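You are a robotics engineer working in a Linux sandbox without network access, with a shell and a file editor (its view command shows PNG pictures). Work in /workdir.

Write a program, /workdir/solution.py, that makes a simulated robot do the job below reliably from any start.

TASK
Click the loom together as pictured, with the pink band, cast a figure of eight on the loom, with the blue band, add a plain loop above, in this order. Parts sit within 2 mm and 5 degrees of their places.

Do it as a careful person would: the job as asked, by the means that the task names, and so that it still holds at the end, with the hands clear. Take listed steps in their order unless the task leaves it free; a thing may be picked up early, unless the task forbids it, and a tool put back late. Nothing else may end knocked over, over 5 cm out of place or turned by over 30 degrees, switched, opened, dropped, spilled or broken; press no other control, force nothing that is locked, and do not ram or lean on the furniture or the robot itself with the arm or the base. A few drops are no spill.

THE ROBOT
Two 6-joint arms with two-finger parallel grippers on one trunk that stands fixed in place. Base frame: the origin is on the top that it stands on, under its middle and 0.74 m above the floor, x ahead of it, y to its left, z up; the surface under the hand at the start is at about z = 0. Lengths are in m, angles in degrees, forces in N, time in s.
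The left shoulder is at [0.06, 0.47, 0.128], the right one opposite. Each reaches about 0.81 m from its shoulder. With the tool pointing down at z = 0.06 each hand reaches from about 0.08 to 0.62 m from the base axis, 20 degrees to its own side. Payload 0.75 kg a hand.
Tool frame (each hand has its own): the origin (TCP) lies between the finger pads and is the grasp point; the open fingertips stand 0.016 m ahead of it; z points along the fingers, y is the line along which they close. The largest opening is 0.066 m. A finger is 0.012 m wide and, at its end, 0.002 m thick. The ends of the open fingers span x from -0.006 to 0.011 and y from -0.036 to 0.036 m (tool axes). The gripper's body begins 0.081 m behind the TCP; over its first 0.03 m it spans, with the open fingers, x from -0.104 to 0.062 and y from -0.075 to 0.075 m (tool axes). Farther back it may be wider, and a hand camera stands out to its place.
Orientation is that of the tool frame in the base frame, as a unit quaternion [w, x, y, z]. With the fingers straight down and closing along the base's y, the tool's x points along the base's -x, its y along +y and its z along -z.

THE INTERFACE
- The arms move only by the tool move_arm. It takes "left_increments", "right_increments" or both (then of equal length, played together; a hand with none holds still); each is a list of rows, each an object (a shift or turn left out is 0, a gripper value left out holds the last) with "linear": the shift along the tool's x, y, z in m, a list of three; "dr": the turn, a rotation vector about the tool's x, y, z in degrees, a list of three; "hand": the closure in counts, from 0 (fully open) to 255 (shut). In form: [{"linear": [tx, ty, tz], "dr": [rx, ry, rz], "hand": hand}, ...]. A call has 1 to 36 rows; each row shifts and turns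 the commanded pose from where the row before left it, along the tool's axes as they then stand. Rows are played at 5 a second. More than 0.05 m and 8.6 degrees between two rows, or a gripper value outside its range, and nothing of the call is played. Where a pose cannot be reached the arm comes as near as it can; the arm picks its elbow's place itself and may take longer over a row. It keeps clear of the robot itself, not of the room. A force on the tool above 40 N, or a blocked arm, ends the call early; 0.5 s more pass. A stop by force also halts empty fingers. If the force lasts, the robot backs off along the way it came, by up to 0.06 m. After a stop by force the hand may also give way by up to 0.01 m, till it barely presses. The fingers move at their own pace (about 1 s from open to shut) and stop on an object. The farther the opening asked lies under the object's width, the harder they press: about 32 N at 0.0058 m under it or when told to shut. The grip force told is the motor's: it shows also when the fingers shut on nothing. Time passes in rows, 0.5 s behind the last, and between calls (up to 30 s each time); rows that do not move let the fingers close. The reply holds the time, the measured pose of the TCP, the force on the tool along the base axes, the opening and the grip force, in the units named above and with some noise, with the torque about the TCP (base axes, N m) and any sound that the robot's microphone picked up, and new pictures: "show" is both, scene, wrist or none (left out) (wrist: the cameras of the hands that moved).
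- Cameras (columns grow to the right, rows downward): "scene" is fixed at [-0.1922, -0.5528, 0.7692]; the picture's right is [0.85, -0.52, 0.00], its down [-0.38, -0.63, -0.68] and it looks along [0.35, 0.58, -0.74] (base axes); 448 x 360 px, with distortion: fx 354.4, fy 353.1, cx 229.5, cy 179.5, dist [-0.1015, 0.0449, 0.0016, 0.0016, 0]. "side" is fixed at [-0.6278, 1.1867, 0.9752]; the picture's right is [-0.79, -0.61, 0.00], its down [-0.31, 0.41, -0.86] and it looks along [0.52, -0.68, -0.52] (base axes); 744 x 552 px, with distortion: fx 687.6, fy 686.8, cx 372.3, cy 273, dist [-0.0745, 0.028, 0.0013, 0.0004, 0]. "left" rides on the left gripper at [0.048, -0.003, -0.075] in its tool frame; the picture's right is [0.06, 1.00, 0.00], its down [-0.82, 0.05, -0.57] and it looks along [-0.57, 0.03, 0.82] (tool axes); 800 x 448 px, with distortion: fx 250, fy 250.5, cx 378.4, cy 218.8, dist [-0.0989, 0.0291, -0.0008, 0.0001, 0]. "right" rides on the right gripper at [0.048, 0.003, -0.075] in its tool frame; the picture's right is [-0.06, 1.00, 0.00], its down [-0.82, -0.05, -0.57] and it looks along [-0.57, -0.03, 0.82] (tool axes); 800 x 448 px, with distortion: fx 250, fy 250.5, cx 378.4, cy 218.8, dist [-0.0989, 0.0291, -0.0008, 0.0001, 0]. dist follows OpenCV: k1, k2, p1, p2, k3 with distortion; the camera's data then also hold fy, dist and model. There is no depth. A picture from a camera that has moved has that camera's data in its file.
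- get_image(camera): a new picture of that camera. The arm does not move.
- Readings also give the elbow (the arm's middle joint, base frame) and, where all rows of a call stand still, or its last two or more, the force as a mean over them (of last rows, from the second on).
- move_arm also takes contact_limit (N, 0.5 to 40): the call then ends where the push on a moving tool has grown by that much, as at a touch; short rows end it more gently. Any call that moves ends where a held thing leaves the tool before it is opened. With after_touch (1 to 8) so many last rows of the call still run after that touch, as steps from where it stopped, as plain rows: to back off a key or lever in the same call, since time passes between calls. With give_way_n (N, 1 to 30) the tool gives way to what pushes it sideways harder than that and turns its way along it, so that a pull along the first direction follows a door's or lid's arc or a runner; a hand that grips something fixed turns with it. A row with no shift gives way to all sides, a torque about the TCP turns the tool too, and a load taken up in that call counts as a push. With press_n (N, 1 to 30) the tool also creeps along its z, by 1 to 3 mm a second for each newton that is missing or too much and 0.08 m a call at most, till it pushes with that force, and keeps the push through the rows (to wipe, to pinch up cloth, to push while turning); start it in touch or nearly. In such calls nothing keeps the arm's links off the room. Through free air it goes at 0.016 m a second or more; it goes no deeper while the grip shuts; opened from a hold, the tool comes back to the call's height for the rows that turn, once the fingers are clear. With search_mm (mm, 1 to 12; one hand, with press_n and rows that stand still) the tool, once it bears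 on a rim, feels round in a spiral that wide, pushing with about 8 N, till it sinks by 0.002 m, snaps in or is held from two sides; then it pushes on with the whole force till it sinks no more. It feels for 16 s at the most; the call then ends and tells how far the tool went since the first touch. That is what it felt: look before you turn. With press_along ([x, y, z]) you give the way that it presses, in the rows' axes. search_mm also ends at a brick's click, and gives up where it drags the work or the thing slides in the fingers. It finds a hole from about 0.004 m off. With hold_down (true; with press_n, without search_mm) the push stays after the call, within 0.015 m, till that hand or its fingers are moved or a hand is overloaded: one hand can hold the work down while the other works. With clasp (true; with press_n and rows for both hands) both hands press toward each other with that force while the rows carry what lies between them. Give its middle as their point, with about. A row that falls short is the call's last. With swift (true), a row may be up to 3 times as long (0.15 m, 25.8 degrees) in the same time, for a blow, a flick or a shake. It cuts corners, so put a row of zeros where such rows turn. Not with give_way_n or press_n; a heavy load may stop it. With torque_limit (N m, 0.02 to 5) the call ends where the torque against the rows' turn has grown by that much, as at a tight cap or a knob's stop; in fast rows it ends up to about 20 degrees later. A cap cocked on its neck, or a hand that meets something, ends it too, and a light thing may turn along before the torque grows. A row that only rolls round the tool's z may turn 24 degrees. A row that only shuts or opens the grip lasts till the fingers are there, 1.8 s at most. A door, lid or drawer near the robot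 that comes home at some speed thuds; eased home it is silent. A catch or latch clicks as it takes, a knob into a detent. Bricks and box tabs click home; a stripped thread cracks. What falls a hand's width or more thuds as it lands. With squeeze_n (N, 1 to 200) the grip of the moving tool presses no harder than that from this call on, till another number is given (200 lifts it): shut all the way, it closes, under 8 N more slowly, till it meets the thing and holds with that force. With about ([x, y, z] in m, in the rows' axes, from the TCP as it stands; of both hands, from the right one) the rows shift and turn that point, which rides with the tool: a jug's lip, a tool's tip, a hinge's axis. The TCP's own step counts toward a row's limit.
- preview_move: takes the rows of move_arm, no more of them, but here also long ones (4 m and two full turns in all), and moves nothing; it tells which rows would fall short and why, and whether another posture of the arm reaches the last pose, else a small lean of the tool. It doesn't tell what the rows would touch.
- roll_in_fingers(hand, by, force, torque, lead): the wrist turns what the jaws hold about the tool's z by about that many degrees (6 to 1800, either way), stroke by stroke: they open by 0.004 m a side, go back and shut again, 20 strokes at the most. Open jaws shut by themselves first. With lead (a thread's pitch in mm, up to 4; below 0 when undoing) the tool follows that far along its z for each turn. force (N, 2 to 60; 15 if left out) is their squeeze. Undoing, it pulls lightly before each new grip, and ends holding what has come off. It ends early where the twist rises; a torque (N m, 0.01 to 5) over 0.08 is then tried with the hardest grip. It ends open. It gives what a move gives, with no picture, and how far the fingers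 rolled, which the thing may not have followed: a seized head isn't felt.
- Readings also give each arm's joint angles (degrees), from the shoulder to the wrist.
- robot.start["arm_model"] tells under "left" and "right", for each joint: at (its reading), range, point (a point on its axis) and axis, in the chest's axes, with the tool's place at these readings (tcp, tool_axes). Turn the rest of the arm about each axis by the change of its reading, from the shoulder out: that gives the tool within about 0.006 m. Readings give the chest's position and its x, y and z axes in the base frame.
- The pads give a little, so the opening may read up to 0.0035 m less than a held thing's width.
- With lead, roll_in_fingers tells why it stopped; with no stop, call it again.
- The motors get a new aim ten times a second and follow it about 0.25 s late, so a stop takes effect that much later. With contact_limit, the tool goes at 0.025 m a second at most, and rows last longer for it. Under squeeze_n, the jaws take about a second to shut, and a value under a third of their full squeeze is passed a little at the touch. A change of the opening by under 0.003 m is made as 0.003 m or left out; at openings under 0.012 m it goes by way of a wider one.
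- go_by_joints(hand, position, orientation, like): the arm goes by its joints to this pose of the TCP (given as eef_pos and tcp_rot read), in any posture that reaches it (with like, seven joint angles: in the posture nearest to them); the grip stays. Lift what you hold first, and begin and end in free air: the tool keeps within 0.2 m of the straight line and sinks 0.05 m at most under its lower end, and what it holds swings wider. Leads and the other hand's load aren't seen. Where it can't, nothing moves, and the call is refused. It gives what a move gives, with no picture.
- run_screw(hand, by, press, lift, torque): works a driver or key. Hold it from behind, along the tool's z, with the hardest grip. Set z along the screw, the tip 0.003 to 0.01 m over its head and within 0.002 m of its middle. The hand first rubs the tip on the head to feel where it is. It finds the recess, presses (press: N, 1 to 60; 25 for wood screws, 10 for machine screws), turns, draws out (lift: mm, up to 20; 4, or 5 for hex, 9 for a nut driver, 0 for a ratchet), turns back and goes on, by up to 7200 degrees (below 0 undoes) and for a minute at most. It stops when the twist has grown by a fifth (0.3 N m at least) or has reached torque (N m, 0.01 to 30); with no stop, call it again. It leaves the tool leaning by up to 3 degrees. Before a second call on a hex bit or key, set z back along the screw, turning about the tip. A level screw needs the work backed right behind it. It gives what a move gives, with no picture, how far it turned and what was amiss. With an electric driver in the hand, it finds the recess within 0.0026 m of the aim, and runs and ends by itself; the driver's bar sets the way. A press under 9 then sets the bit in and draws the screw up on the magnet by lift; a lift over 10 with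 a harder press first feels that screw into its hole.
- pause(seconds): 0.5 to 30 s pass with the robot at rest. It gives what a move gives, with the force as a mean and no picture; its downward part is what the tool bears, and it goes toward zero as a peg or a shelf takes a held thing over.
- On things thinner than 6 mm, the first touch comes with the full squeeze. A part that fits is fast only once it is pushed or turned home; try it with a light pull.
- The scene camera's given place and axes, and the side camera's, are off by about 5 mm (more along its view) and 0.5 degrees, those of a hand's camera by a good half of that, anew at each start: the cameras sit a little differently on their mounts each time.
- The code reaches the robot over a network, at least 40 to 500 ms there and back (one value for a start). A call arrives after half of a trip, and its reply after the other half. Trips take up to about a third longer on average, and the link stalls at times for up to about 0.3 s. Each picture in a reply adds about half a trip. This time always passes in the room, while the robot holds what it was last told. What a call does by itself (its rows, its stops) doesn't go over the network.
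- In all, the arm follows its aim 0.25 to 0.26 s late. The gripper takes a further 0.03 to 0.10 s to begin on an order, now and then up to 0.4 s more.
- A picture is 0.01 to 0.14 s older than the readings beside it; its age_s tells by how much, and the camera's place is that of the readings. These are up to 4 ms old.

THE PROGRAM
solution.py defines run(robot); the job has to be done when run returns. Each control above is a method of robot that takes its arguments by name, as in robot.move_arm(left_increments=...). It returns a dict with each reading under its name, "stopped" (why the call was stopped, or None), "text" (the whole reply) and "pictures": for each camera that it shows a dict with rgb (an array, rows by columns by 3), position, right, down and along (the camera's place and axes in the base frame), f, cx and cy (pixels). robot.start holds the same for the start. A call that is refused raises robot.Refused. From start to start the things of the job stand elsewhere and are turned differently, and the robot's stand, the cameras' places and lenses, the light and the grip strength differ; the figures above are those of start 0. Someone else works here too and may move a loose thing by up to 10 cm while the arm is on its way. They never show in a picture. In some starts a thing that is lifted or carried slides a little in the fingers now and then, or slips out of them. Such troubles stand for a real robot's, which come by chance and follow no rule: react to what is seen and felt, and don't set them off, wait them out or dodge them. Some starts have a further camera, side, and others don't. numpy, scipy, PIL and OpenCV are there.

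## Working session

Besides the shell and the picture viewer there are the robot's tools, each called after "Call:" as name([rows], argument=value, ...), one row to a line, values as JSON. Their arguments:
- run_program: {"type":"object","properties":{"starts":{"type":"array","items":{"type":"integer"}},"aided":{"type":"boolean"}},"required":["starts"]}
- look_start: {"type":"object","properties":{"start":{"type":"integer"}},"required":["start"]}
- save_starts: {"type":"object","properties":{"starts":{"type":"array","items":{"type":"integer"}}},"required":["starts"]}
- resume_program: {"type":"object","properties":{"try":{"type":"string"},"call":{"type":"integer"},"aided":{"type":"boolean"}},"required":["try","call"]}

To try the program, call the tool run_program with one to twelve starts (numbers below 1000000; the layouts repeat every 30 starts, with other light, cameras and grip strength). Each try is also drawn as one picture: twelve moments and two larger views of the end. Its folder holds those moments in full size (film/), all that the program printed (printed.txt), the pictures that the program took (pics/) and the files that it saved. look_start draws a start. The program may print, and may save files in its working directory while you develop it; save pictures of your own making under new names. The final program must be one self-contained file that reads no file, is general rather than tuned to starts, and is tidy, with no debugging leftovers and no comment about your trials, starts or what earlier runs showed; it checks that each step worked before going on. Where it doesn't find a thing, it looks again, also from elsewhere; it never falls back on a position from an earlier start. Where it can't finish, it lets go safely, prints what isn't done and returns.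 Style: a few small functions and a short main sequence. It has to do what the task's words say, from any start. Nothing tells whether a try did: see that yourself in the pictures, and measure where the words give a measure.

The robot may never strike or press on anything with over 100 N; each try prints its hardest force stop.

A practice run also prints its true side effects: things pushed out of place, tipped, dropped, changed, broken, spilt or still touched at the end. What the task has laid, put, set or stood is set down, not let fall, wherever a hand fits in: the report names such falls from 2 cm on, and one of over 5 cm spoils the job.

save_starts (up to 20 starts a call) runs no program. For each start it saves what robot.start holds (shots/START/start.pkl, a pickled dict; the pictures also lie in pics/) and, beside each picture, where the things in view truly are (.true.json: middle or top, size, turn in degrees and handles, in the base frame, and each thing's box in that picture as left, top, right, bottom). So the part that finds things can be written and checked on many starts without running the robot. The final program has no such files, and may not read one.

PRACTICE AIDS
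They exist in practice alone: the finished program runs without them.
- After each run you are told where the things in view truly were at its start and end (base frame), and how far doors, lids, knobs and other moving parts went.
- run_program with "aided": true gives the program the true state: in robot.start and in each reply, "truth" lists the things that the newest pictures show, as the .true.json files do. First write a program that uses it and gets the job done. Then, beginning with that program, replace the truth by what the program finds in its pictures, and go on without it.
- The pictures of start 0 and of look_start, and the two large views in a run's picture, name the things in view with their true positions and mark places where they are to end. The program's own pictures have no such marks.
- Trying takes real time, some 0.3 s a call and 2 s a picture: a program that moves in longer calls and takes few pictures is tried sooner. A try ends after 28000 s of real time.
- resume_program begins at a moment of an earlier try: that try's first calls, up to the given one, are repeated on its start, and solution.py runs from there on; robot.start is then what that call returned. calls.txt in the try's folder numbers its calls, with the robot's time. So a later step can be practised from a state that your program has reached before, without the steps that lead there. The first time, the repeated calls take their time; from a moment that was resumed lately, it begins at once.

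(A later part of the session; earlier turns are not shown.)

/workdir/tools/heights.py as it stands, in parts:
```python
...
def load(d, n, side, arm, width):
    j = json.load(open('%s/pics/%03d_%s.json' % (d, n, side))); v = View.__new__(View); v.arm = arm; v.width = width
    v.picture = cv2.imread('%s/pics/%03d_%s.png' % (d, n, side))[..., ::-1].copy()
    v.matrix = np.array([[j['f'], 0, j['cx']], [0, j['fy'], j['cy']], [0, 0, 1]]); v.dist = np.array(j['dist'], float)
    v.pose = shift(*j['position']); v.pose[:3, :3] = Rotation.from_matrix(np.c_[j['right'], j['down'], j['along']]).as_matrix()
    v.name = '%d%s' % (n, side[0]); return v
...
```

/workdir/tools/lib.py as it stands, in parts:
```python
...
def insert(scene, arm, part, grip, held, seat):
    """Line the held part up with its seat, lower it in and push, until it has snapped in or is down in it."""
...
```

```bash
cd /workdir && cat > solution.py <<'EOF'
def run(robot):
    s = robot.start
    print([s.get('right_' + k) for k in ('eef_pos', 'joint angles', 'mean force', 'wrist_force', 'wrist_torque', 'width')], 'heard' in s['text'] and s['text'][-30:])
EOF
cat src/45_search.py | sed -n 1,140p
```

```text
# ---------------------------------------------------------------- the parts as they are found and held

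# The tool's pose on a part, the opening to come with, the width to expect and the squeeze.
Grip = namedtuple('Grip', 'pose opening width squeeze')
# About how high a part rests that has fallen on the board.
PERCH = 0.012


def reach_down(lean, yaw):
    """The tool's pose round the lowest point of its fingertips, leaning about the line along which they close."""
    corner = TIP + np.array([(lean != 0) + 4.5 * np.sign(lean), 0, 0]) * MM
    return turn('z', yaw) @ turn('y', -lean) @ DOWN @ shift(*-corner)


def upright(pose):
    return pose[2, 2] > 0.7


def resting(pose, across, spin):
    """The doubt about a part that rests on the table: it may only shift along it and spin."""
    up = abs(pose[2, :3]).round()
    return np.r_[across * (1 - up), spin * up] + 0.02


def best_of(scene, kind, level, raised, least):
    """Of rows of scores and poses, one for each way to lie, the best pose in the best row; None if it scores too low.

    A pose counts unless it is inside the board; in the raised rows, it also has to be off the table.
    """
    def possible(pose):
        middle = kind(pose).middle
        return middle[2] > on_map(scene.fixed, middle[None])[0] - 5 * MM

    def lifted(pose):
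        points = carry(pose, kind.hull * [0.9, 0.9, 1])
        sunk = np.minimum(on_map(scene.fixed, points), PERCH) - points[:, 2]
        return shift(z=np.clip(sunk.max(), 0, 5 * MM)) @ pose

    rows = [[(score, pose) for score, pose in row if pose is not None and possible(pose)] for row in level]
    rows += [[(score, lifted(pose)) for score, pose in row if pose is not None and kind(pose).raised] for row in raised]
    best = max(rows, key=lambda fits: sum(score for score, _ in fits))
    score, pose = max(best, key=lambda fit: fit[0], default=(0, None))
    return pose if score > least else None


class Part:
    """A loose or seated part; its frame is in the middle of its underside, with x along it.

    Each kind tells its hull, the poses that it rests in, the grips that seat it (home) or only move it (spare), how
    high over its seat it is lined up (lead_in) and within how many mm (play), the yaws at which it may sit (ways),
    and where the fingertips press it home (crown).
    """

    def __init__(self, pose):
        self.pose = pose

    @property
    def middle(self):
        return carry(self.pose, self.hull.mean(0))

    @property
    def floor(self):
        return carry(self.pose, self.hull)[:, 2].min()

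    @property
    def raised(self):
        """Whether one end at least is off the table."""
        return self.floor + abs(self.pose[2, 0]) * np.ptp(self.hull[:, 0]) > 5 * MM

    def doubt(self):
        return np.array([2, 2, 1.5, 3, 2, 3]) if self.raised else resting(self.pose, 2, 3)

    def backwards(self, view, pose):
        """Whether a picture from over the board shows the part to point the other way than this pose does."""
        return False

    def grips(self, pose):
        """The grips that come from above and do not reach under the part."""
        floor = carry(pose, self.hull)[:, 2].min() - 0.3 * MM
        return [grip for grip in self.home_grips + self.spare_grips if (pose @ grip.pose)[2, 2] < -0.57
                and carry(pose @ grip.pose, finger_points(grip.opening))[:, 2].min() > floor]


def round_cross(roll, depth):
    """A frame rolled about a cross piece's middle line, so many mm beyond it."""
    return shift(z=4.4 * MM) @ turn('x', roll) @ shift(z=-depth * MM)


class Cross(Part):
    name, clear = 'cross piece', False
    hull = mirrored([(x, 7, z) for x in (10, 21) for z in (0, 8.8)])
    rests = [shift(z=height * MM) @ turn('x', roll) @ shift(z=-4.4 * MM)
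             for roll, height in ((0, 4.4), (90, 7), (-90, 7), (180, 4.4))]
    home_grips = [Grip(shift(z=5.5 * MM) @ reach_down(0, yaw), 0.026, 0.013, 200) for yaw in (0, 180)]
    # Leaning, by its sides or its studs.
    spare_grips = [Grip(shift(z=z * MM) @ reach_down(lean, yaw + way), opening, width, 15) for z, way, opening, width
                   in ((1.5, 0, 0.024, 0.013), (1.5, 90, 0.05, 0.04), (6.5, 0, 0.024, 0.013))
                   for lean in (0, 30, -30) for yaw in (0, 180)]
    # By its tabs, at a slant that lets it be tipped over.
    spare_grips += [Grip(round_cross(roll + yaw / 30, depth) @ reach_down(0, yaw), 0.052, 0.04, 15)
                    for depth, rolls in ((4.5, (45, -45)), (1.5, (135, -135))) for roll in rolls for yaw in (90, -90)]
    # By its top and underside, as it lies on a side.
    spare_grips += [Grip(round_cross(roll, 3) @ reach_down(lean, yaw), 0.022, 0.008, 15)
                    for roll in (90, -90) for lean in (0, 30, -30) for yaw in (0, 180)]
    lead_in, play, ways = 3 * MM, 0.9, (0, 180)
    crown, crown_width = (0, 0, 8.85 * MM), 0.016

    @staticmethod
    def fit(view, guess, doubt):
        return fit_cross(view, guess, doubt)

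    @staticmethod
    def spot(scene, views):
        """Level frames where these pictures hint at a piece, those seen from nearest first."""
        known = [part.pose for part in scene.parts(Cross)]
        hints = [(norm((view.pose - place)[:3, 3]), place) for view in views
                 for place in spot_crosses(view, purple_patches(view, known), 4 * MM)]
        hints.sort(key=lambda hint: hint[0])
        return [place for _, place in hints if on_map(scene.fixed, place[None, :3, 3]) < 0.03]

    @staticmethod
    def recognise(scene, views, place):
        """The pose of the piece that these pictures show near a place, on whichever face it lies; or None."""
        def distance(spot):
            return norm((spot - place)[:2, 3])

        def sights(floor):
            for view, patches in pictures:
                spots = sorted(spot_crosses(view, patches, floor + 4 * MM), key=distance)
                yield from ((view, patches, shift(z=-4 * MM) @ spot) for spot in spots[:1] if distance(spot) < 0.045)

        def scored(view, patches, pose):
            if pose is None:
                return 0, None
            model = painted(view, pose, CROSS_SOLIDS) & (patches >= 0)
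            seen = np.isin(patches, patches[model]) & (patches > 0)
            return (model & seen).sum() / max((model | seen).sum(), 1), pose
```

Call:
resume_program(try="077_start142", call=205)

```text
start 142: the program ran to its end; ended at 349 s after 0 calls; force stops 0; side effects: none; picture: runs/082_start142/film.png
truly, at the start (base frame, m): cross piece middle [0.387, -0.202, 0.005], turned 165.0 degrees; cross piece middle [0.102, -0.051, 0.005], turned -68.0 degrees; cross piece middle [0.235, -0.447, 0.005], turned -30.0 degrees; cross piece middle [0.041, -0.257, 0.005], turned 128.0 degrees; peg bar middle [0.308, 0.244, 0.004], turned -179.0 degrees; peg bar middle [0.341, 0.196, 0.004], turned -9.0 degrees; peg bar middle [0.033, 0.134, 0.004], turned -102.0 degrees; peg bar middle [0.363, 0.099, 0.004], turned 163.0 degrees; loom board middle [0.235, -0.03, 0.009], turned -90.0 degrees; cast-on chart middle [0.499, -0.25, 0.089], turned -90.0 degrees; leaflet middle [0.559, 0.179, 0.133], turned -89.0 degrees
truly, at the end (base frame, m): cross piece middle [0.387, -0.202, 0.005], turned 165.0 degrees; cross piece middle [0.102, -0.051, 0.005], turned -68.0 degrees; cross piece middle [0.235, -0.447, 0.005], turned -30.0 degrees; cross piece middle [0.235, 0.06, 0.02], turned 90.0 degrees; peg bar middle [0.308, 0.244, 0.004], turned -179.0 degrees; peg bar middle [0.341, 0.196, 0.004], turned -9.0 degrees; peg bar middle [0.033, 0.134, 0.004], turned -102.0 degrees; peg bar middle [0.363, 0.099, 0.004], turned 163.0 degrees; loom board middle [0.235, -0.03, 0.009], turned -90.0 degrees; leaflet middle [0.559, 0.179, 0.133], turned -89.0 degrees; cast-on chart middle [0.499, -0.25, 0.089], turned -90.0 degrees
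[[0.2422, 0.0476, 0.0564], [70.3, 49.8, 0.0, 44.2, 0.8, 91.2, 69.1], None, [0.9, 1.4, -1.8], [0.11, -0.06, -0.01], 0.0257] ], [0.0, 0.0, 1.0]]
heard: pop
```

```bash
cd /workdir && cp dev/final_076.py solution.py && cat dev/hooks.py | head -70; grep -l "pop" runs/*/printed.txt runs/*/*.txt 2>/dev/null | sort -u | head -20
```

```text
# ================= dev hooks
import pickle, time, copy, traceback, base64
np.set_printoptions(precision=2, suppress=True, linewidth=200)
MOST = [6, 4200]; VAR = [0.25, 0.5, 0.5]; TRACE = []; VIEWS = []; CALLS = []; EXTRA = {}; TRUTH = []
def say(*a):
    with open('dbg.txt', 'a') as f: print(*a, file=f)
def trouble_seen(scene, arm, trouble):
    print('TROUBLE', SPY.n + BASE_CALL, trouble, 'w=%.4f' % arm.width); say('TROUBLE', SPY.n + BASE_CALL, trouble, arm.width, arm.pose[:3, 3] / MM, arm.reply['text'][-300:] if arm.reply['stopped'] else '')
    checkpoint(scene, 'trouble'); EXTRA['troubles'] = EXTRA.get('troubles', 0) + 1
    if EXTRA['troubles'] > MOST[0]: raise SystemExit('too many troubles')
class Spy:
    def __init__(s, r): s.r = r; s.start = r.start; s.Refused = r.Refused; s.n = 0; s.pics = {}; s.t = 0
    def __getattr__(s, k):
        f = getattr(s.r, k)
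        def g(**kw):
            if s.t > MOST[1]: raise SystemExit('too long')
            o = f(**kw); s.n += 1; s.t = o.get('t', s.t)
            if 'truth' in o: s.truth = o['truth']; TRUTH.append((s.n, o['truth']))
            for c in o.get('pictures', {}): s.pics[c] = s.pics.get(c, 0) + 1
            CALLS.append((k, kw, {a: b for a, b in o.items() if a not in ('pictures',)}))
            if o.get('stopped') or 'sound' in o.get('text', '') or 'heard' in o.get('text', ''):
                say('   [call %d t=%s]' % (s.n + BASE_CALL, s.t), o.get('stopped'), [l for l in o['text'].split('\n') if 'sound' in l or 'heard' in l])
            return o
        return g
def note_view(v):
    v.name = '%s%d' % (v.arm.side[0], SPY.pics[v.arm.side]); v.call = SPY.n
    VIEWS.append(v)
    if len(VIEWS) > 34: [VIEWS[-5].__dict__.pop(k, 0) for k in ('grain', 'free', 'last', 'sparkle')]
def note_calibration(scene, sights, views):
    EXTRA['sights'] = [(v.name, own, seen, w) for v, own, seen, w in sights]
def arm_state(a): return {k: v for k, v in a.__dict__.items() if k not in ('robot', 'reply', 'open_view')}
def scene_state(sc): return dict(arms=[arm_state(a) for a in sc.arms], rest={k: v for k, v in sc.__dict__.items() if k not in ('robot', 'arms', 'casting')})
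def pack(st):
    r = st['rest']; r.pop('heights'); r['failed'] = []; r['fixed'] = np.float16(r['fixed'])
    for k in ('loose', 'seated'): r[k] = [(type(p).__name__, p.__dict__) for p in r[k]]
    return st
def unpack(r):
    r['fixed'] = r['heights'] = np.float64(r['fixed'])
    for k in ('loose', 'seated'):
        L = []
        for n, d in r[k]:
            p = globals()[n].__new__(globals()[n]); p.__dict__.update(d); L.append(p)
        r[k] = L
    return r
def checkpoint(sc, name):
    say('  ck', name, SPY.n + BASE_CALL)
    pickle.dump(pack(scene_state(sc)), open('ck_%d.pkl' % (SPY.n + BASE_CALL), 'wb'))
def restore(robot):
    import zlib
    st = pickle.loads(zlib.decompress(base64.b64decode(STATE)))
    sc = Scene.__new__(Scene); sc.robot = robot; sc.__dict__.update(unpack(st['rest'])); sc.arms = []
    for d in st['arms']:
        a = Arm.__new__(Arm); a.__dict__.update(d); [a.__dict__.setdefault(*kv) for kv in (('driven', np.ones(6, bool)), ('sense', np.zeros(6)), ('slack', SLACK), ('snapped', False), ('load', NOTHING))]; a.robot = robot; a.reply = robot.start; sc.arms.append(a); a.open_view = View(a, robot.get_image(camera=a.side)['pictures'][a.side]); a.open_view.width = FULL_OPEN
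    sc.casting = None; sc.map_parts(); sc.__dict__.setdefault('failed', []); sc.__dict__.setdefault('done', len(sc.seated))
    return sc
_run = globals().get("run")
def run(robot):
    global SPY
    SPY = Spy(robot); t0 = time.process_time()
    if STATE:
        g = globals(); cls = Scene
        def make(r):
            g['Scene'] = cls; sc = restore(r); cls.prepare = lambda s: []; return sc
        if not globals().get('OWN_RESTORE'): g['Scene'] = make
    try: _run(SPY)
    except BaseException as e: say(traceback.format_exc()); print('CRASH', repr(e)[:150])
    vs = [dict({k: x for k, x in v.__dict__.items() if k not in ('picture', 'arm', 'free', 'last', 'grain', 'sparkle') and not k.startswith('_')}, arm=arm_state(v.arm)) for v in VIEWS]
    pickle.dump(dict(trace=TRACE, views=vs, calls=CALLS, extra=EXTRA, truth=TRUTH), open('log.pkl', 'wb'))
    print('cpu %.0f calls %d t %.0f' % (time.process_time() - t0, SPY.n, SPY.t))
runs/049_start19/printed.txt
runs/049_start20/printed.txt
runs/049_start22/printed.txt
runs/049_start23/printed.txt
runs/049_start24/printed.txt
runs/049_start26/printed.txt
runs/049_start27/printed.txt
runs/049_start28/printed.txt
runs/082_start142/printed.txt
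```

```bash
cd /workdir && cat runs/*/dbg.txt | grep -o "heard: .*" | sort | uniq -c | sort -rn | head -20; grep -n "heard: .*pop" runs/*/dbg.txt | cut -c1-200 | head -40; grep "pop" runs/049_start19/printed.txt | head -3 | cut -c1-200
```

```text
    421 heard: snap']
      4 heard: thud']
      2 heard: thud
    follow_hints(scene, kind, views or scene.views_across(flat(*spots.pop(0), 0), 0.25, (60, 60)), last, tried)
```

```bash
cd /workdir && cat > /tmp/pops.py <<'EOF'
import glob,pickle,collections,sys
sys.path.insert(0,'tools')
class U(pickle.Unpickler):
    def find_class(s,m,n):
        try: return super().find_class(m,n)
        except Exception: return type(n,(),{})
C=collections.Counter()
for f in sorted(glob.glob('runs/0[4-7]*/log.pkl')):
    try: L=U(open(f,'rb')).load()
    except Exception as e: print(f,e); continue
    for i,(k,kw,o) in enumerate(L['calls']):
        t=o.get('text','')
        for l in t.split('\n'):
            if 'heard' in l:
                C[l]+=1
                if 'snap' not in l or ',' in l: print(f,i+1,l)
print(C)
EOF
timeout 500 python /tmp/pops.py; ls runs | grep -E "^05[6-9]|^06[0-3]" | tr '\n' ' '; sed -n 1,12p runs/062*/printed.txt | cut -c1-300
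```

```text
runs/046_start6/log.pkl 579 heard: thud
runs/047_start12/log.pkl 486 heard: thud
runs/057_start101/log.pkl 786 heard: thud
Counter({'heard: snap': 363, 'heard: thud': 3})
056_start100 057_start100 057_start101 058_start100 059_start100 060_start100 061_start100 062_start100 063_start102 063_start103 063_start104 063_start105 063_start106 063_start107 063_start108 063_start109 t: 611.7
left_eef_pos: [0.2673, 0.4702, 0.2402]
left_tcp_rot: [0.009, -0.016, 1.0, 0.003]
left_wrist_force: [0.6, 0.2, -0.3]
left_wrist_torque: [-0.01, 0.02, 0.02]
left_width: 0.0256
left_finger_force: 0.2
left_joint angles: [0.3, -29.4, 0.0, 115.4, -0.4, 93.1, 2.0]
left_elbow: [-0.0358, 0.47, 0.419]
right_eef_pos: [0.2927, 0.0357, 0.036]
right_tcp_rot: [-0.004, -0.029, 0.999, -0.02]
right_wrist_force: [-0.6, -2.8, -0.7]
```

```bash
cd /workdir && ls runs/056_start100 runs/062_start100 runs/061_start100; grep -rn "heard" runs/056_start100/*.txt runs/06[0-2]_start100/*.txt | cut -c1-250 | head -20; sed -n 12,40p runs/062*/printed.txt | cut -c1-200; ls runs/082_start142
```

```text
runs/056_start100:
calls.txt
film
film.png
pics
printed.txt
solution.py

runs/061_start100:
calls.txt
film
film.png
pics
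printed.txt
solution.py

runs/062_start100:
calls.txt
film
film.png
pics
printed.txt
solution.py
runs/061_start100/printed.txt:23:heard: snap
right_wrist_force: [-0.6, -2.8, -0.7]
right_wrist_torque: [0.08, -0.04, -0.02]
right_width: 0.0128
right_finger_force: 32.8
right_joint angles: [65.5, 49.8, 0.0, 48.0, -0.6, 84.5, 62.2]
right_elbow: [0.171, -0.227, 0.2761]
right joints allow a turn about the tool's z of: [110.0, -230.0]
chest position: [0.0001, -0.0, 0.1279]
chest axes: [[1.0, 0.0, 0.0], [0.0, 1.0, 0.0], [0.0, 0.0, 1.0]]
[([0.285, 0.16, 0.019], [0.014, 0.023], 0), ([0.285, 0.04, 0.023], [0.018, 0.028], 1), ([0.285, 0.1, 0.019], [0.014, 0.023], 0), ([0.41, -0.022, 0.005], [0.0, 0.009], 0)]
calls.txt
film
film.png
printed.txt
solution.py
```

```bash
cd /workdir && grep -n -A22 "seated False" runs/*/dbg.txt | cut -c1-170 | grep -v "ck " | tail -120; sed -n 140,254p src/45_search.py
```

```text
runs/047_start16/dbg.txt-93-cross piece 1 right [ 232.54 -376.94] -> [ 277.02 -118.91] 0.0 tilt 0.0 J3 149.0 397
runs/047_start16/dbg.txt-94-  located r25 230 [ 0.7  -0.33  0.   -0.    0.    0.36]
runs/047_start16/dbg.txt-95-  down 3 [ 0.8  -0.66 -0.19] [ 0.09 -0.05 -0.07] [-1.2 -1.9  0.8]
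runs/047_start16/dbg.txt-96-  gripped 0.0129 [-0.23  0.77 -0.    0.01  0.    0.22] [0.29 0.2  0.02]
runs/047_start16/dbg.txt-97-  tweak 181 [-0.   -0.4  -0.14]
runs/047_start16/dbg.txt-98-  in hand r26 114 [-0.62  0.1   0.33 -0.52  0.31 -0.39] 0.0129
runs/047_start16/dbg.txt-99-  landed 6 [ 0.18 -0.09  0.42  0.05  0.08 -0.22] [-0.3  0.1  1.4]
runs/047_start16/dbg.txt-100-  push 7 [ 0.02  0.02 -0.11] [1.41 1.81 5.69] False
--
runs/047_start18/dbg.txt:79:  seated False r24 231 [-0.28  0.25  1.7  -0.96  0.92 -0.52]
runs/047_start18/dbg.txt-80-  down 4 [0.81 0.07 0.05] [0.02 0.01 0.03] [-0.5 -2.1  1.1]
runs/047_start18/dbg.txt-81-  push 7 [ 1.23 -0.01  1.01] [0.36 0.6  0.85] False
runs/047_start18/dbg.txt-82-  push 10 [ 1.14 -0.34  0.56] [0.41 0.7  1.52] False
runs/047_start18/dbg.txt-83-  push 13 [ 1.13 -0.57  0.12] [ 1.47  1.93 12.69] False
runs/047_start18/dbg.txt-84-  push 16 [ 1.15 -0.47  0.15] [-0.1  -0.33 17.23] False
runs/047_start18/dbg.txt-85-  push 19 [ 1.21 -0.31  0.05] [-0.07 -0.37 18.51] False
runs/047_start18/dbg.txt-86-  push 22 [ 1.18 -0.45 -0.13] [ 0.46  0.25 23.42] False
runs/047_start18/dbg.txt-87-  push 25 [ 1.15 -0.73 -0.35] [ 0.82  0.06 22.16] False
runs/047_start18/dbg.txt-88-  push 28 [ 1.08 -0.84 -0.53] [-0.23  0.78 23.74] False
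runs/047_start18/dbg.txt-89-   [call 318 t=548.6] None ['heard: snap']
runs/047_start18/dbg.txt-90-  push 31 [ 1.21 -0.78 -1.14] [ 2.58  3.38 27.59] True
runs/047_start18/dbg.txt-92-cross piece 1 right [  85.58 -327.51] -> [ 235.47 -174.48] -180.0 tilt 0.0 J3 158.0 322
runs/047_start18/dbg.txt-93-  located r25 221 [ 1.87  1.09 -0.    0.   -0.   -0.35]
runs/047_start18/dbg.txt-94-  down 7 [0.47 1.02 0.09] [-0.25  0.46 -0.06] [-0.5 -0.3  1.4]
runs/047_start18/dbg.txt-95-  gripped 0.0129 [-0.9  -0.86 -0.14 -0.08  0.53  0.02] [ 0.55  1.58 -0.28]
runs/047_start18/dbg.txt-96-  tweak 174 [-0.22 -0.18 -0.3 ]
runs/047_start18/dbg.txt-97-  in hand r26 123 [ 0.32 -0.17 -0.15  0.42 -0.39 -0.12] 0.0129
runs/047_start18/dbg.txt-98-  landed 7 [ 0.5   0.26  0.6   0.08 -0.08  0.42] [-0.2 -0.5  2. ]
runs/047_start18/dbg.txt-99-  push 7 [-0.27 -0.12  0.4 ] [0.   0.13 5.36] False
runs/047_start18/dbg.txt-100-  push 10 [-0.02  0.01  0.05] [0.85 2.03 7.99] False
runs/047_start18/dbg.txt-101-  push 13 [-0.02  0.01  0.05] [ 0.62 -0.05  9.93] False
--
runs/047_start2/dbg.txt:98:  seated False r27 219 [-0.36 -0.04  1.51 -0.58  0.71 -0.06]
runs/047_start2/dbg.txt-99-  down 4 [0.3  0.45 0.14] [-0.34 -0.2  -0.01] [-0.4 -1.2  1.1]
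runs/047_start2/dbg.txt-100-  push 7 [0.3  0.29 0.03] [0.5 1.5 9.2] False
runs/047_start2/dbg.txt-101-  push 10 [0.27 0.24 0.17] [ 0.01 -0.42  5.74] False
runs/047_start2/dbg.txt-102-  push 13 [0.37 0.05 0.07] [0.49 1.75 8.82] False
runs/047_start2/dbg.txt-103-  push 16 [0.48 0.05 0.09] [-0.1   0.31 12.78] False
runs/047_start2/dbg.txt-104-  push 19 [ 0.59  0.17 -0.12] [ 0.79  0.48 19.6 ] False
runs/047_start2/dbg.txt-105-  push 22 [ 0.48  0.08 -0.14] [ 0.89  2.11 20.43] False
runs/047_start2/dbg.txt-106-  push 25 [ 0.55  0.15 -0.1 ] [-0.27  0.25 22.88] False
runs/047_start2/dbg.txt-107-  push 28 [ 0.45 -0.14 -0.16] [-0.1  -0.86 21.94] False
runs/047_start2/dbg.txt-108-   [call 429 t=574.8] None ['heard: snap']
runs/047_start2/dbg.txt-109-  push 31 [ 0.34 -0.09 -0.86] [ 0.51  1.93 25.27] True
runs/047_start2/dbg.txt-111-peg bar 2 left [161.88 364.62] -> [160. 164.] 60.0 tilt 47.0 J3 134.0 476
runs/047_start2/dbg.txt-112-  located l26 0.309 [-1.44  0.    1.6   0.   -0.38 -0.  ]
runs/047_start2/dbg.txt-113-  down 3 [ 0.1  -0.01  0.06] [ 0.05  0.31 -0.08] [-0.1  0.9  2.3]
runs/047_start2/dbg.txt-114-  gripped 0.0239 [-0.23 -0.    0.17  0.03  0.26 -0.07] [ 0.08 -0.42 -0.19]
runs/047_start2/dbg.txt-115-  in hand l27 0.421 [ 0.16 -2.29 -1.61 -1.45  0.91 -0.35] 0.0241
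runs/047_start2/dbg.txt-116-  put [-1.13 -1.25  1.11  0.22 -0.26  0.36] [-0.6  2.1  3. ]
runs/047_start2/dbg.txt-118-peg bar 1 left [160.58 165.13] -> [255.2   79.17] -90.0 tilt 0.0 J3 125.0 505
runs/047_start2/dbg.txt-119-  located l28 0.189 [-0.31 -0.29  0.   -0.    0.01  0.17]
runs/047_start2/dbg.txt-120-  down 3 [-0.21 -0.63  0.57] [ 0.2   0.01 -0.13] [-0.2  0.7  0.1]
--
runs/053_start19/dbg.txt:324:  seated False r66 0.308 [-0.13 -1.15  0.17  0.2   0.57  0.94]
runs/053_start19/dbg.txt-325-  down 4 [-0.55 -0.24 -0.71] [ 0.77 -0.06  0.03] [-0.4 -0.9  2.2]
runs/053_start19/dbg.txt-326-  push 7 [-0.54 -0.23  0.89] [0.88 1.3  2.49] False
runs/053_start19/dbg.txt-327-  push 10 [-0.46 -0.17  0.37] [0.86 1.76 9.65] False
runs/053_start19/dbg.txt-328-  push 13 [-0.46 -0.27  0.27] [-0.01  0.58  8.42] False
runs/053_start19/dbg.txt-329-   [call 2019 t=2434.7] None ['heard: snap']
runs/053_start19/dbg.txt-330-  push 16 [-0.27 -0.47 -0.51] [ 0.91  1.75 16.37] True
runs/053_start19/dbg.txt-332-peg bar 3 left [303.36 -20.51] -> [148.5  52. ] 90.0 tilt 0.0 J3 70.0 2042
runs/053_start19/dbg.txt-333-  located l40 0.225 [-0.72  0.    3.05  0.    0.48 -0.  ]
runs/053_start19/dbg.txt-334-  down 3 [ 0.38 -0.68 -0.16] [ 0.54 -0.09  0.24] [-1.6  3.   0.9]
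runs/053_start19/dbg.txt-335-  gripped 0.0243 [-0.16  1.64  0.05  0.44  0.06  0.3 ] [-0.18  0.52  0.05]
runs/053_start19/dbg.txt-336-  in hand l41 0.363 [ 0.87 -0.73 -0.61  1.26 -0.81  1.47] 0.0243
runs/053_start19/dbg.txt-337-  put [-0.05 -1.12 -0.08  0.85  0.11  0.28] [-1.7  1.1  4.6]
runs/053_start19/dbg.txt-339-peg bar 2 left [148.44  53.12] -> [144.  68.] -120.0 tilt 42.0 J3 84.0 2090
runs/053_start19/dbg.txt-340-  located l42 0.148 [ 1.9  -0.    0.09 -0.    0.39  0.01]
runs/053_start19/dbg.txt-341-  down 5 [ 0.67 -0.53  0.44] [ 0.03 -0.13  0.25] [-0.6  1.6  2.5]
runs/053_start19/dbg.txt-342-  gripped 0.024 [-0.31 -0.7  -0.86  0.   -0.26  0.32] [-0.09  0.24  0.15]
runs/053_start19/dbg.txt-343-  in hand l43 0.293 [ 0.55 -1.82 -1.51 -2.2   0.42 -0.03] 0.024
runs/053_start19/dbg.txt-344-  put [ 0.8  -1.13  1.19  0.06 -0.16 -0.17] [ 4.  -5.3 -1.1]
runs/053_start19/dbg.txt-346-peg bar 1 left [144.26  69.14] -> [219.44  78.3 ] -91.0 tilt 0.0 J3 103.0 2117
--
runs/055_start27/dbg.txt:159:  seated False r31 0.308 [ 1.34 -0.52  0.98  0.33  0.17 -1.47]
runs/055_start27/dbg.txt-160-  down 3 [-0.01 -0.21  2.98] [0.15 0.14 0.03] [-0.3 -1.9  6.2]
runs/055_start27/dbg.txt-161-  down 2 [-0.61 -0.29  3.19] [0.06 0.4  0.21] [-0.5 -2.9  6.2]
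runs/055_start27/dbg.txt-162-  down 2 [0.19 0.26 3.03] [ 0.23  0.12 -0.14] [ 0.3 -0.4  7.8]
runs/055_start27/dbg.txt-163-  push 7 [0.28 0.25 4.42] [0.13 1.71 4.82] False
runs/055_start27/dbg.txt-164-  push 10 [0.29 0.26 4.52] [-0.31  0.08  5.99] False
runs/055_start27/dbg.txt-165-  push 13 [0.19 0.26 4.51] [ 1.07  1.43 11.09] False
runs/055_start27/dbg.txt-166-  located r32 0.38 [ 1.61 -0.51  0.97 -0.07 -0.38 -1.11]
runs/055_start27/dbg.txt-167-  down 3 [-0.78 -1.2  -0.3 ] [-0.42  0.73 -0.26] [-2.2 -2.4 -0.9]
runs/055_start27/dbg.txt-168-  gripped 0.0078 [ 1.23  0.08  0.19 -0.3   0.73 -0.27] [ 0.03  0.09 -0.07]
runs/055_start27/dbg.txt-169-  tweak 131 [ 0.03 -0.1  -0.48]
runs/055_start27/dbg.txt-170-  in hand r33 0.391 [-0.38 -0.18  0.61 -0.22  1.28  1.78] 0.0078
runs/055_start27/dbg.txt-171-  landed 8 [ 1.07 -0.3   1.6  -0.27 -0.71 -0.41] [-0.4 -1.3  4.6]
runs/055_start27/dbg.txt-172-  push 7 [-0.21 -1.04  1.66] [-0.2  -0.1   4.25] False
runs/055_start27/dbg.txt-173-  push 10 [-0.31 -1.06  1.19] [ 0.69  1.07 13.46] False
runs/055_start27/dbg.txt-174-  push 13 [-0.31 -1.06  1.19] [-0.61 -1.06 11.53] False
runs/055_start27/dbg.txt-175-  push 16 [-0.31 -1.06  1.19] [-0.2  -0.87 13.64] False
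runs/055_start27/dbg.txt-176-  push 19 [-0.32 -1.15  1.18] [ 0.92  2.82 19.12] False
runs/055_start27/dbg.txt-177-  push 22 [-0.28 -1.16  1.19] [ 0.22  1.11 19.45] False
runs/055_start27/dbg.txt-178-  push 25 [-0.33 -1.19  1.18] [ 0.41  0.79 24.82] False
runs/055_start27/dbg.txt-179-  push 28 [-0.33 -1.19  1.18] [ 0.68 -0.54 25.03] False
runs/055_start27/dbg.txt-180-  push 31 [-0.5  -1.04  0.69] [ 0.33  1.94 27.2 ] False
runs/055_start27/dbg.txt-181-  push 34 [-0.6  -1.   -0.97] [ 0.86  1.97 27.38] False
--
runs/055_start27/dbg.txt:184:  seated False r34 0.328 [ 0.71 -0.54  0.76 -0.37 -0.01 -1.14]
runs/055_start27/dbg.txt-185-  down 6 [ 0.32  0.11 -0.82] [ 0.04  0.16 -0.35] [-1.  -3.7  2.7]
runs/055_start27/dbg.txt-186-  push 7 [0.42 0.1  0.59] [-0.68  0.31  1.7 ] False
runs/055_start27/dbg.txt-187-  push 10 [0.43 0.22 0.4 ] [-0.02 -0.52  5.67] False
runs/055_start27/dbg.txt-188-   [call 754 t=1003.0] None ['heard: snap']
runs/055_start27/dbg.txt-189-  push 13 [ 0.27 -0.16 -0.22] [ 0.67  1.36 11.48] True
runs/055_start27/dbg.txt-191-peg bar 2 left [363.69 373.87] -> [304. 180.] -60.0 tilt 42.0 J3 160.0 778
runs/055_start27/dbg.txt-192-  located l33 0.141 [ 0.51  0.   -0.21 -0.    0.92 -0.01]
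runs/055_start27/dbg.txt-193-  down 2 [-0.73 -0.6   0.56] [-0.05 -1.04  0.76] [-1.1 -0.3  0.7]
runs/055_start27/dbg.txt-194-  gripped 0.0239 [ 0.32  0.6  -1.14  0.17 -0.95  0.38] [ 0.28 -0.4   0.36]
runs/055_start27/dbg.txt-195-  in hand l34 0.16 [ 0.25 -1.3  -0.79  1.35  1.39  0.2 ] 0.0239
runs/055_start27/dbg.txt-196-  put [ 1.15 -0.15  0.8   0.12 -0.54  0.18] [-3.1  1.7  3. ]
runs/055_start27/dbg.txt-198-peg bar 1 left [304.01 180.13] -> [227.5   80.14] -90.0 tilt 0.0 J3 111.0 815
runs/055_start27/dbg.txt-199-  located l35 0.266 [-1.4   0.27 -0.01  0.   -0.   -0.54]
runs/055_start27/dbg.txt-200-  down 4 [-0.63  0.31 -0.83] [ 0.01  0.1  -0.04] [-1.   1.5 -0.2]
runs/055_start27/dbg.txt-201-  gripped 0.0078 [ 0.61 -0.39  0.72  0.02  0.14 -0.04] [ 0.01  0.09 -0.07]
runs/055_start27/dbg.txt-202-  tweak 115 [-0.01 -0.4  -0.03]
runs/055_start27/dbg.txt-203-  in hand l36 0.296 [ 1.26  0.05 -1.11  0.19 -0.1   0.38] 0.0078
runs/055_start27/dbg.txt-204-  landed 6 [-0.69 -0.25  1.92 -0.29  1.37  0.3 ] [ 0.1 -0.3  4.5]
runs/055_start27/dbg.txt-205-  push 7 [ 0.03 -0.13  0.49] [ 0.27 -0.72  3.53] False
runs/055_start27/dbg.txt-206-   [call 841 t=1100.3] None ['heard: snap']

        def on_table(rest):
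            for view, patches, spot in sights(0):
                pose = fit_cross(view, spot @ rest, [8, 8, 8, 2, 2, 2] + resting(rest, 0, 8))
                if pose is not None:
                    pose = fit_cross(view, flat(*Cross(pose).middle[:2], yaw_of(pose)) @ rest, resting(rest, 5, 5))
                yield scored(view, patches, pose)

        def on_board(roll, start):
            pose = start @ round_cross(roll, 4.4)
            for view, patches, _ in perched * 3:
                pose = None if pose is None else fit_cross(view, pose, [2, 2, 2, 5, 5, 6])
                yield scored(view, patches, pose)

        pictures = [(view, purple_patches(view, [part.pose for part in scene.parts(Cross)])) for view in views]
        perched = list(sights(PERCH + 3 * MM)) if scene.near_board(place[:3, 3]) else []
        level = [list(on_table(rest)) for rest in Cross.rests]
        raised = [list(on_board(roll, spot))[-len(perched):]
                  for roll in (0, 20, -20, 90, -90, 180) for _, _, spot in perched]
        say('  recognise', [v.name for v, _, _ in sights(0)], [[round(float(c), 2) for c, _ in t] for t in level + raised])  #DBG
        return best_of(scene, Cross, level, raised, 0.76)


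class Bar(Part):
    name, clear = 'peg bar', True
    hull = mirrored([(x, 4.4, z) for x in (10, 32, 54) for z in (0, PEG_TOP)])
    rests = [ON_ITS_SIDE, ON_ITS_SIDE @ turn('z', 180), np.eye(4)]
    home_grips = [Grip(shift(z=2 * MM) @ reach_down(0, yaw), 0.022, 0.008, 200) for yaw in (0, 180)]
    # Round two neighbouring pegs, with the fingers' lowest point on the table as the bar lies.
    spare_grips = [Grip(inv(rest) @ shift(along * MM, -4.5 * MM, 0.5 * MM) @ reach_down(lean, yaw), 0.034, 0.025, 15)
                   for rest in rests[:2] for slants in (((47, 90), (-42, -90), (0, 90), (0, -90)), ((-15, 90),))
                   for along in (0, -20, 20, -40, 40) for lean, yaw in slants]
    lead_in, play, ways = 6.5 * MM, 1.3, (0,)
    crown, crown_width = (10 * MM, 0, PEG_TOP * MM), 0.0

    @staticmethod
    def fit(view, guess, doubt):
        contrast, pose = fit_bar([view], guess, doubt, 10 * (doubt[0] > 3))
        view.count = round(contrast, 3)  #DBG
        return pose if contrast > 0.14 else None

    def backwards(self, view, pose):
        say('  gap', round(float(gap_ahead(view, pose)), 2), round((inv(pose) @ view.pose)[0, 3] / MM))  #DBG
        return gap_ahead(view, pose) < 0

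    @staticmethod
    def spot(scene, views):
        """Level frames where these pictures hint at a bar: on the table, the clearest first, and then on the board."""
        def unexplained(view):
            parts = [part for part in scene.parts(Part) if carry(inv(view.pose), part.middle)[2] > 0.08]
            hulls = [carry(part.pose, part.hull * [1.05, 1.2, 1.05]) for part in parts]
            return view.sparkle * ~painted(view, np.eye(4), hulls)

        unknown = open_table(views) & ~ndimage.binary_dilation(scene.heights > 0)
        combs = spot_combs(mapped(views, lambda view: view.sparkle, 4.5 * MM), unknown, MAP_STEP)
        yield from (flat(*MAP[cell][:2], yaw) for score, cell, yaw in combs if score > 0.1)
        for view in views[:2]:
            combs = spot_combs(mapped([view], unexplained, PERCH + 6 * MM), scene.near_board(MAP), MAP_STEP)
            yield from (flat(*MAP[cell][:2], yaw) for _, cell, yaw in combs[:1])

    @staticmethod
    def recognise(scene, views, place):
        """The pose of the bar that these pictures show near a place, lying or standing; or None."""
        def on_board(roll):
            fit = 0, place @ shift(z=PERCH + 7 * MM) @ turn('x', roll) @ shift(z=-PEG_TOP / 2 * MM)
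            for doubt in ([5, 5, 5, 10, 4, 4], [5, 3, 3, 12, 3, 3], [3, 2, 2, 8, 2, 2]):
                fit = fit_bar(views, fit[1], doubt)
            return [fit] * len(views)

        guesses = [place @ flat(0, aside * MM, yaw) @ ON_ITS_SIDE for aside, yaw in ((0, 0), (0, 180), (14, 180))]
        guesses += [place @ shift(0, aside * MM) for aside in (7, -4)]
        level, raised = [[fit_bar([view], guess, resting(guess, 5, 3)) for view in views] for guess in guesses], []
        if views and scene.near_board(place[:3, 3]) and best_of(scene, Bar, level, [], 0.33) is None:
            raised = [on_board(roll) for roll in (0, 50, -50, 85, -85, 110, -110)]
        say('  recognise', [v.name for v in views], [[round(float(c), 2) for c, _ in t] for t in level], [round(float(t[0][0]), 2) for t in raised])  #DBG
        return best_of(scene, Bar, level, raised, 0.2)


def enter_part(scene, kind, pose, last):
    """Enter a part as loose, unless it is known.

    Its ends look alike: it is taken to lie on the side, or else to point the way, that it did in its last pose.
    """
    ways = pose, pose @ turn('z', 180)
    part = kind(max(ways, key=lambda way: 2 * way[2, :2] @ last[2, :2] + way[:3, 0] @ last[:3, 0]))
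    room = np.ptp(kind.hull, axis=0) / 2 + 3 * MM
    if all((abs((part.middle - other.middle) @ other.pose[:3, :3]) > room).any() for other in scene.parts(kind)):
        scene.loose.append(part)
        scene.map_parts()


def follow_hints(scene, kind, views, last, tried):
    """Enter the parts of a kind that these pictures hint at, each once it is recognised in them or in closer ones."""
    half, most = kind.hull[:, :2].max(0) / MM, len(tried) + 8 - len(scene.parts(kind))
    for place in kind.spot(scene, views):
        if all((abs(step_between(other, place)[:2]) > [1.8 * half[0], 16]).any() for other in tried):
            tried.append(place)
            pose = None if kind.clear else kind.recognise(scene, views, place)
            if pose is None or not upright(pose) or scene.near_board(pose[:3, 3]):
                pose = kind.recognise(scene, scene.views_across(place, 0.165, half + 8), place)
            say('  hint', place[:2, 3] / MM, round(yaw_of(place)), None if pose is None else (kind(pose).middle / MM, round(yaw_of(pose)), pose[2, :3]))  #DBG
            if pose is not None:
                enter_part(scene, kind, pose, last)
        if len(scene.parts(kind)) == 4 or len(tried) == most:
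            break


def search(scene, kind, last, views=()):
    """Find the missing parts of a kind: in these pictures, else round the last pose of one, else outward from there."""
    grid = [np.array(spot) for spot in product((0.0, 0.2, 0.4), (-0.4, -0.2, 0.0, 0.2, 0.4))]
    spots, tried = [last[:2, 3]] + sorted(grid, key=lambda spot: norm(spot - last[:2, 3])), []
    while len(scene.parts(kind)) < 4 and (views or spots):
        say(' search', spots[:1])  #DBG
        follow_hints(scene, kind, views or scene.views_across(flat(*spots.pop(0), 0), 0.25, (60, 60)), last, tried)
        views = ()
```

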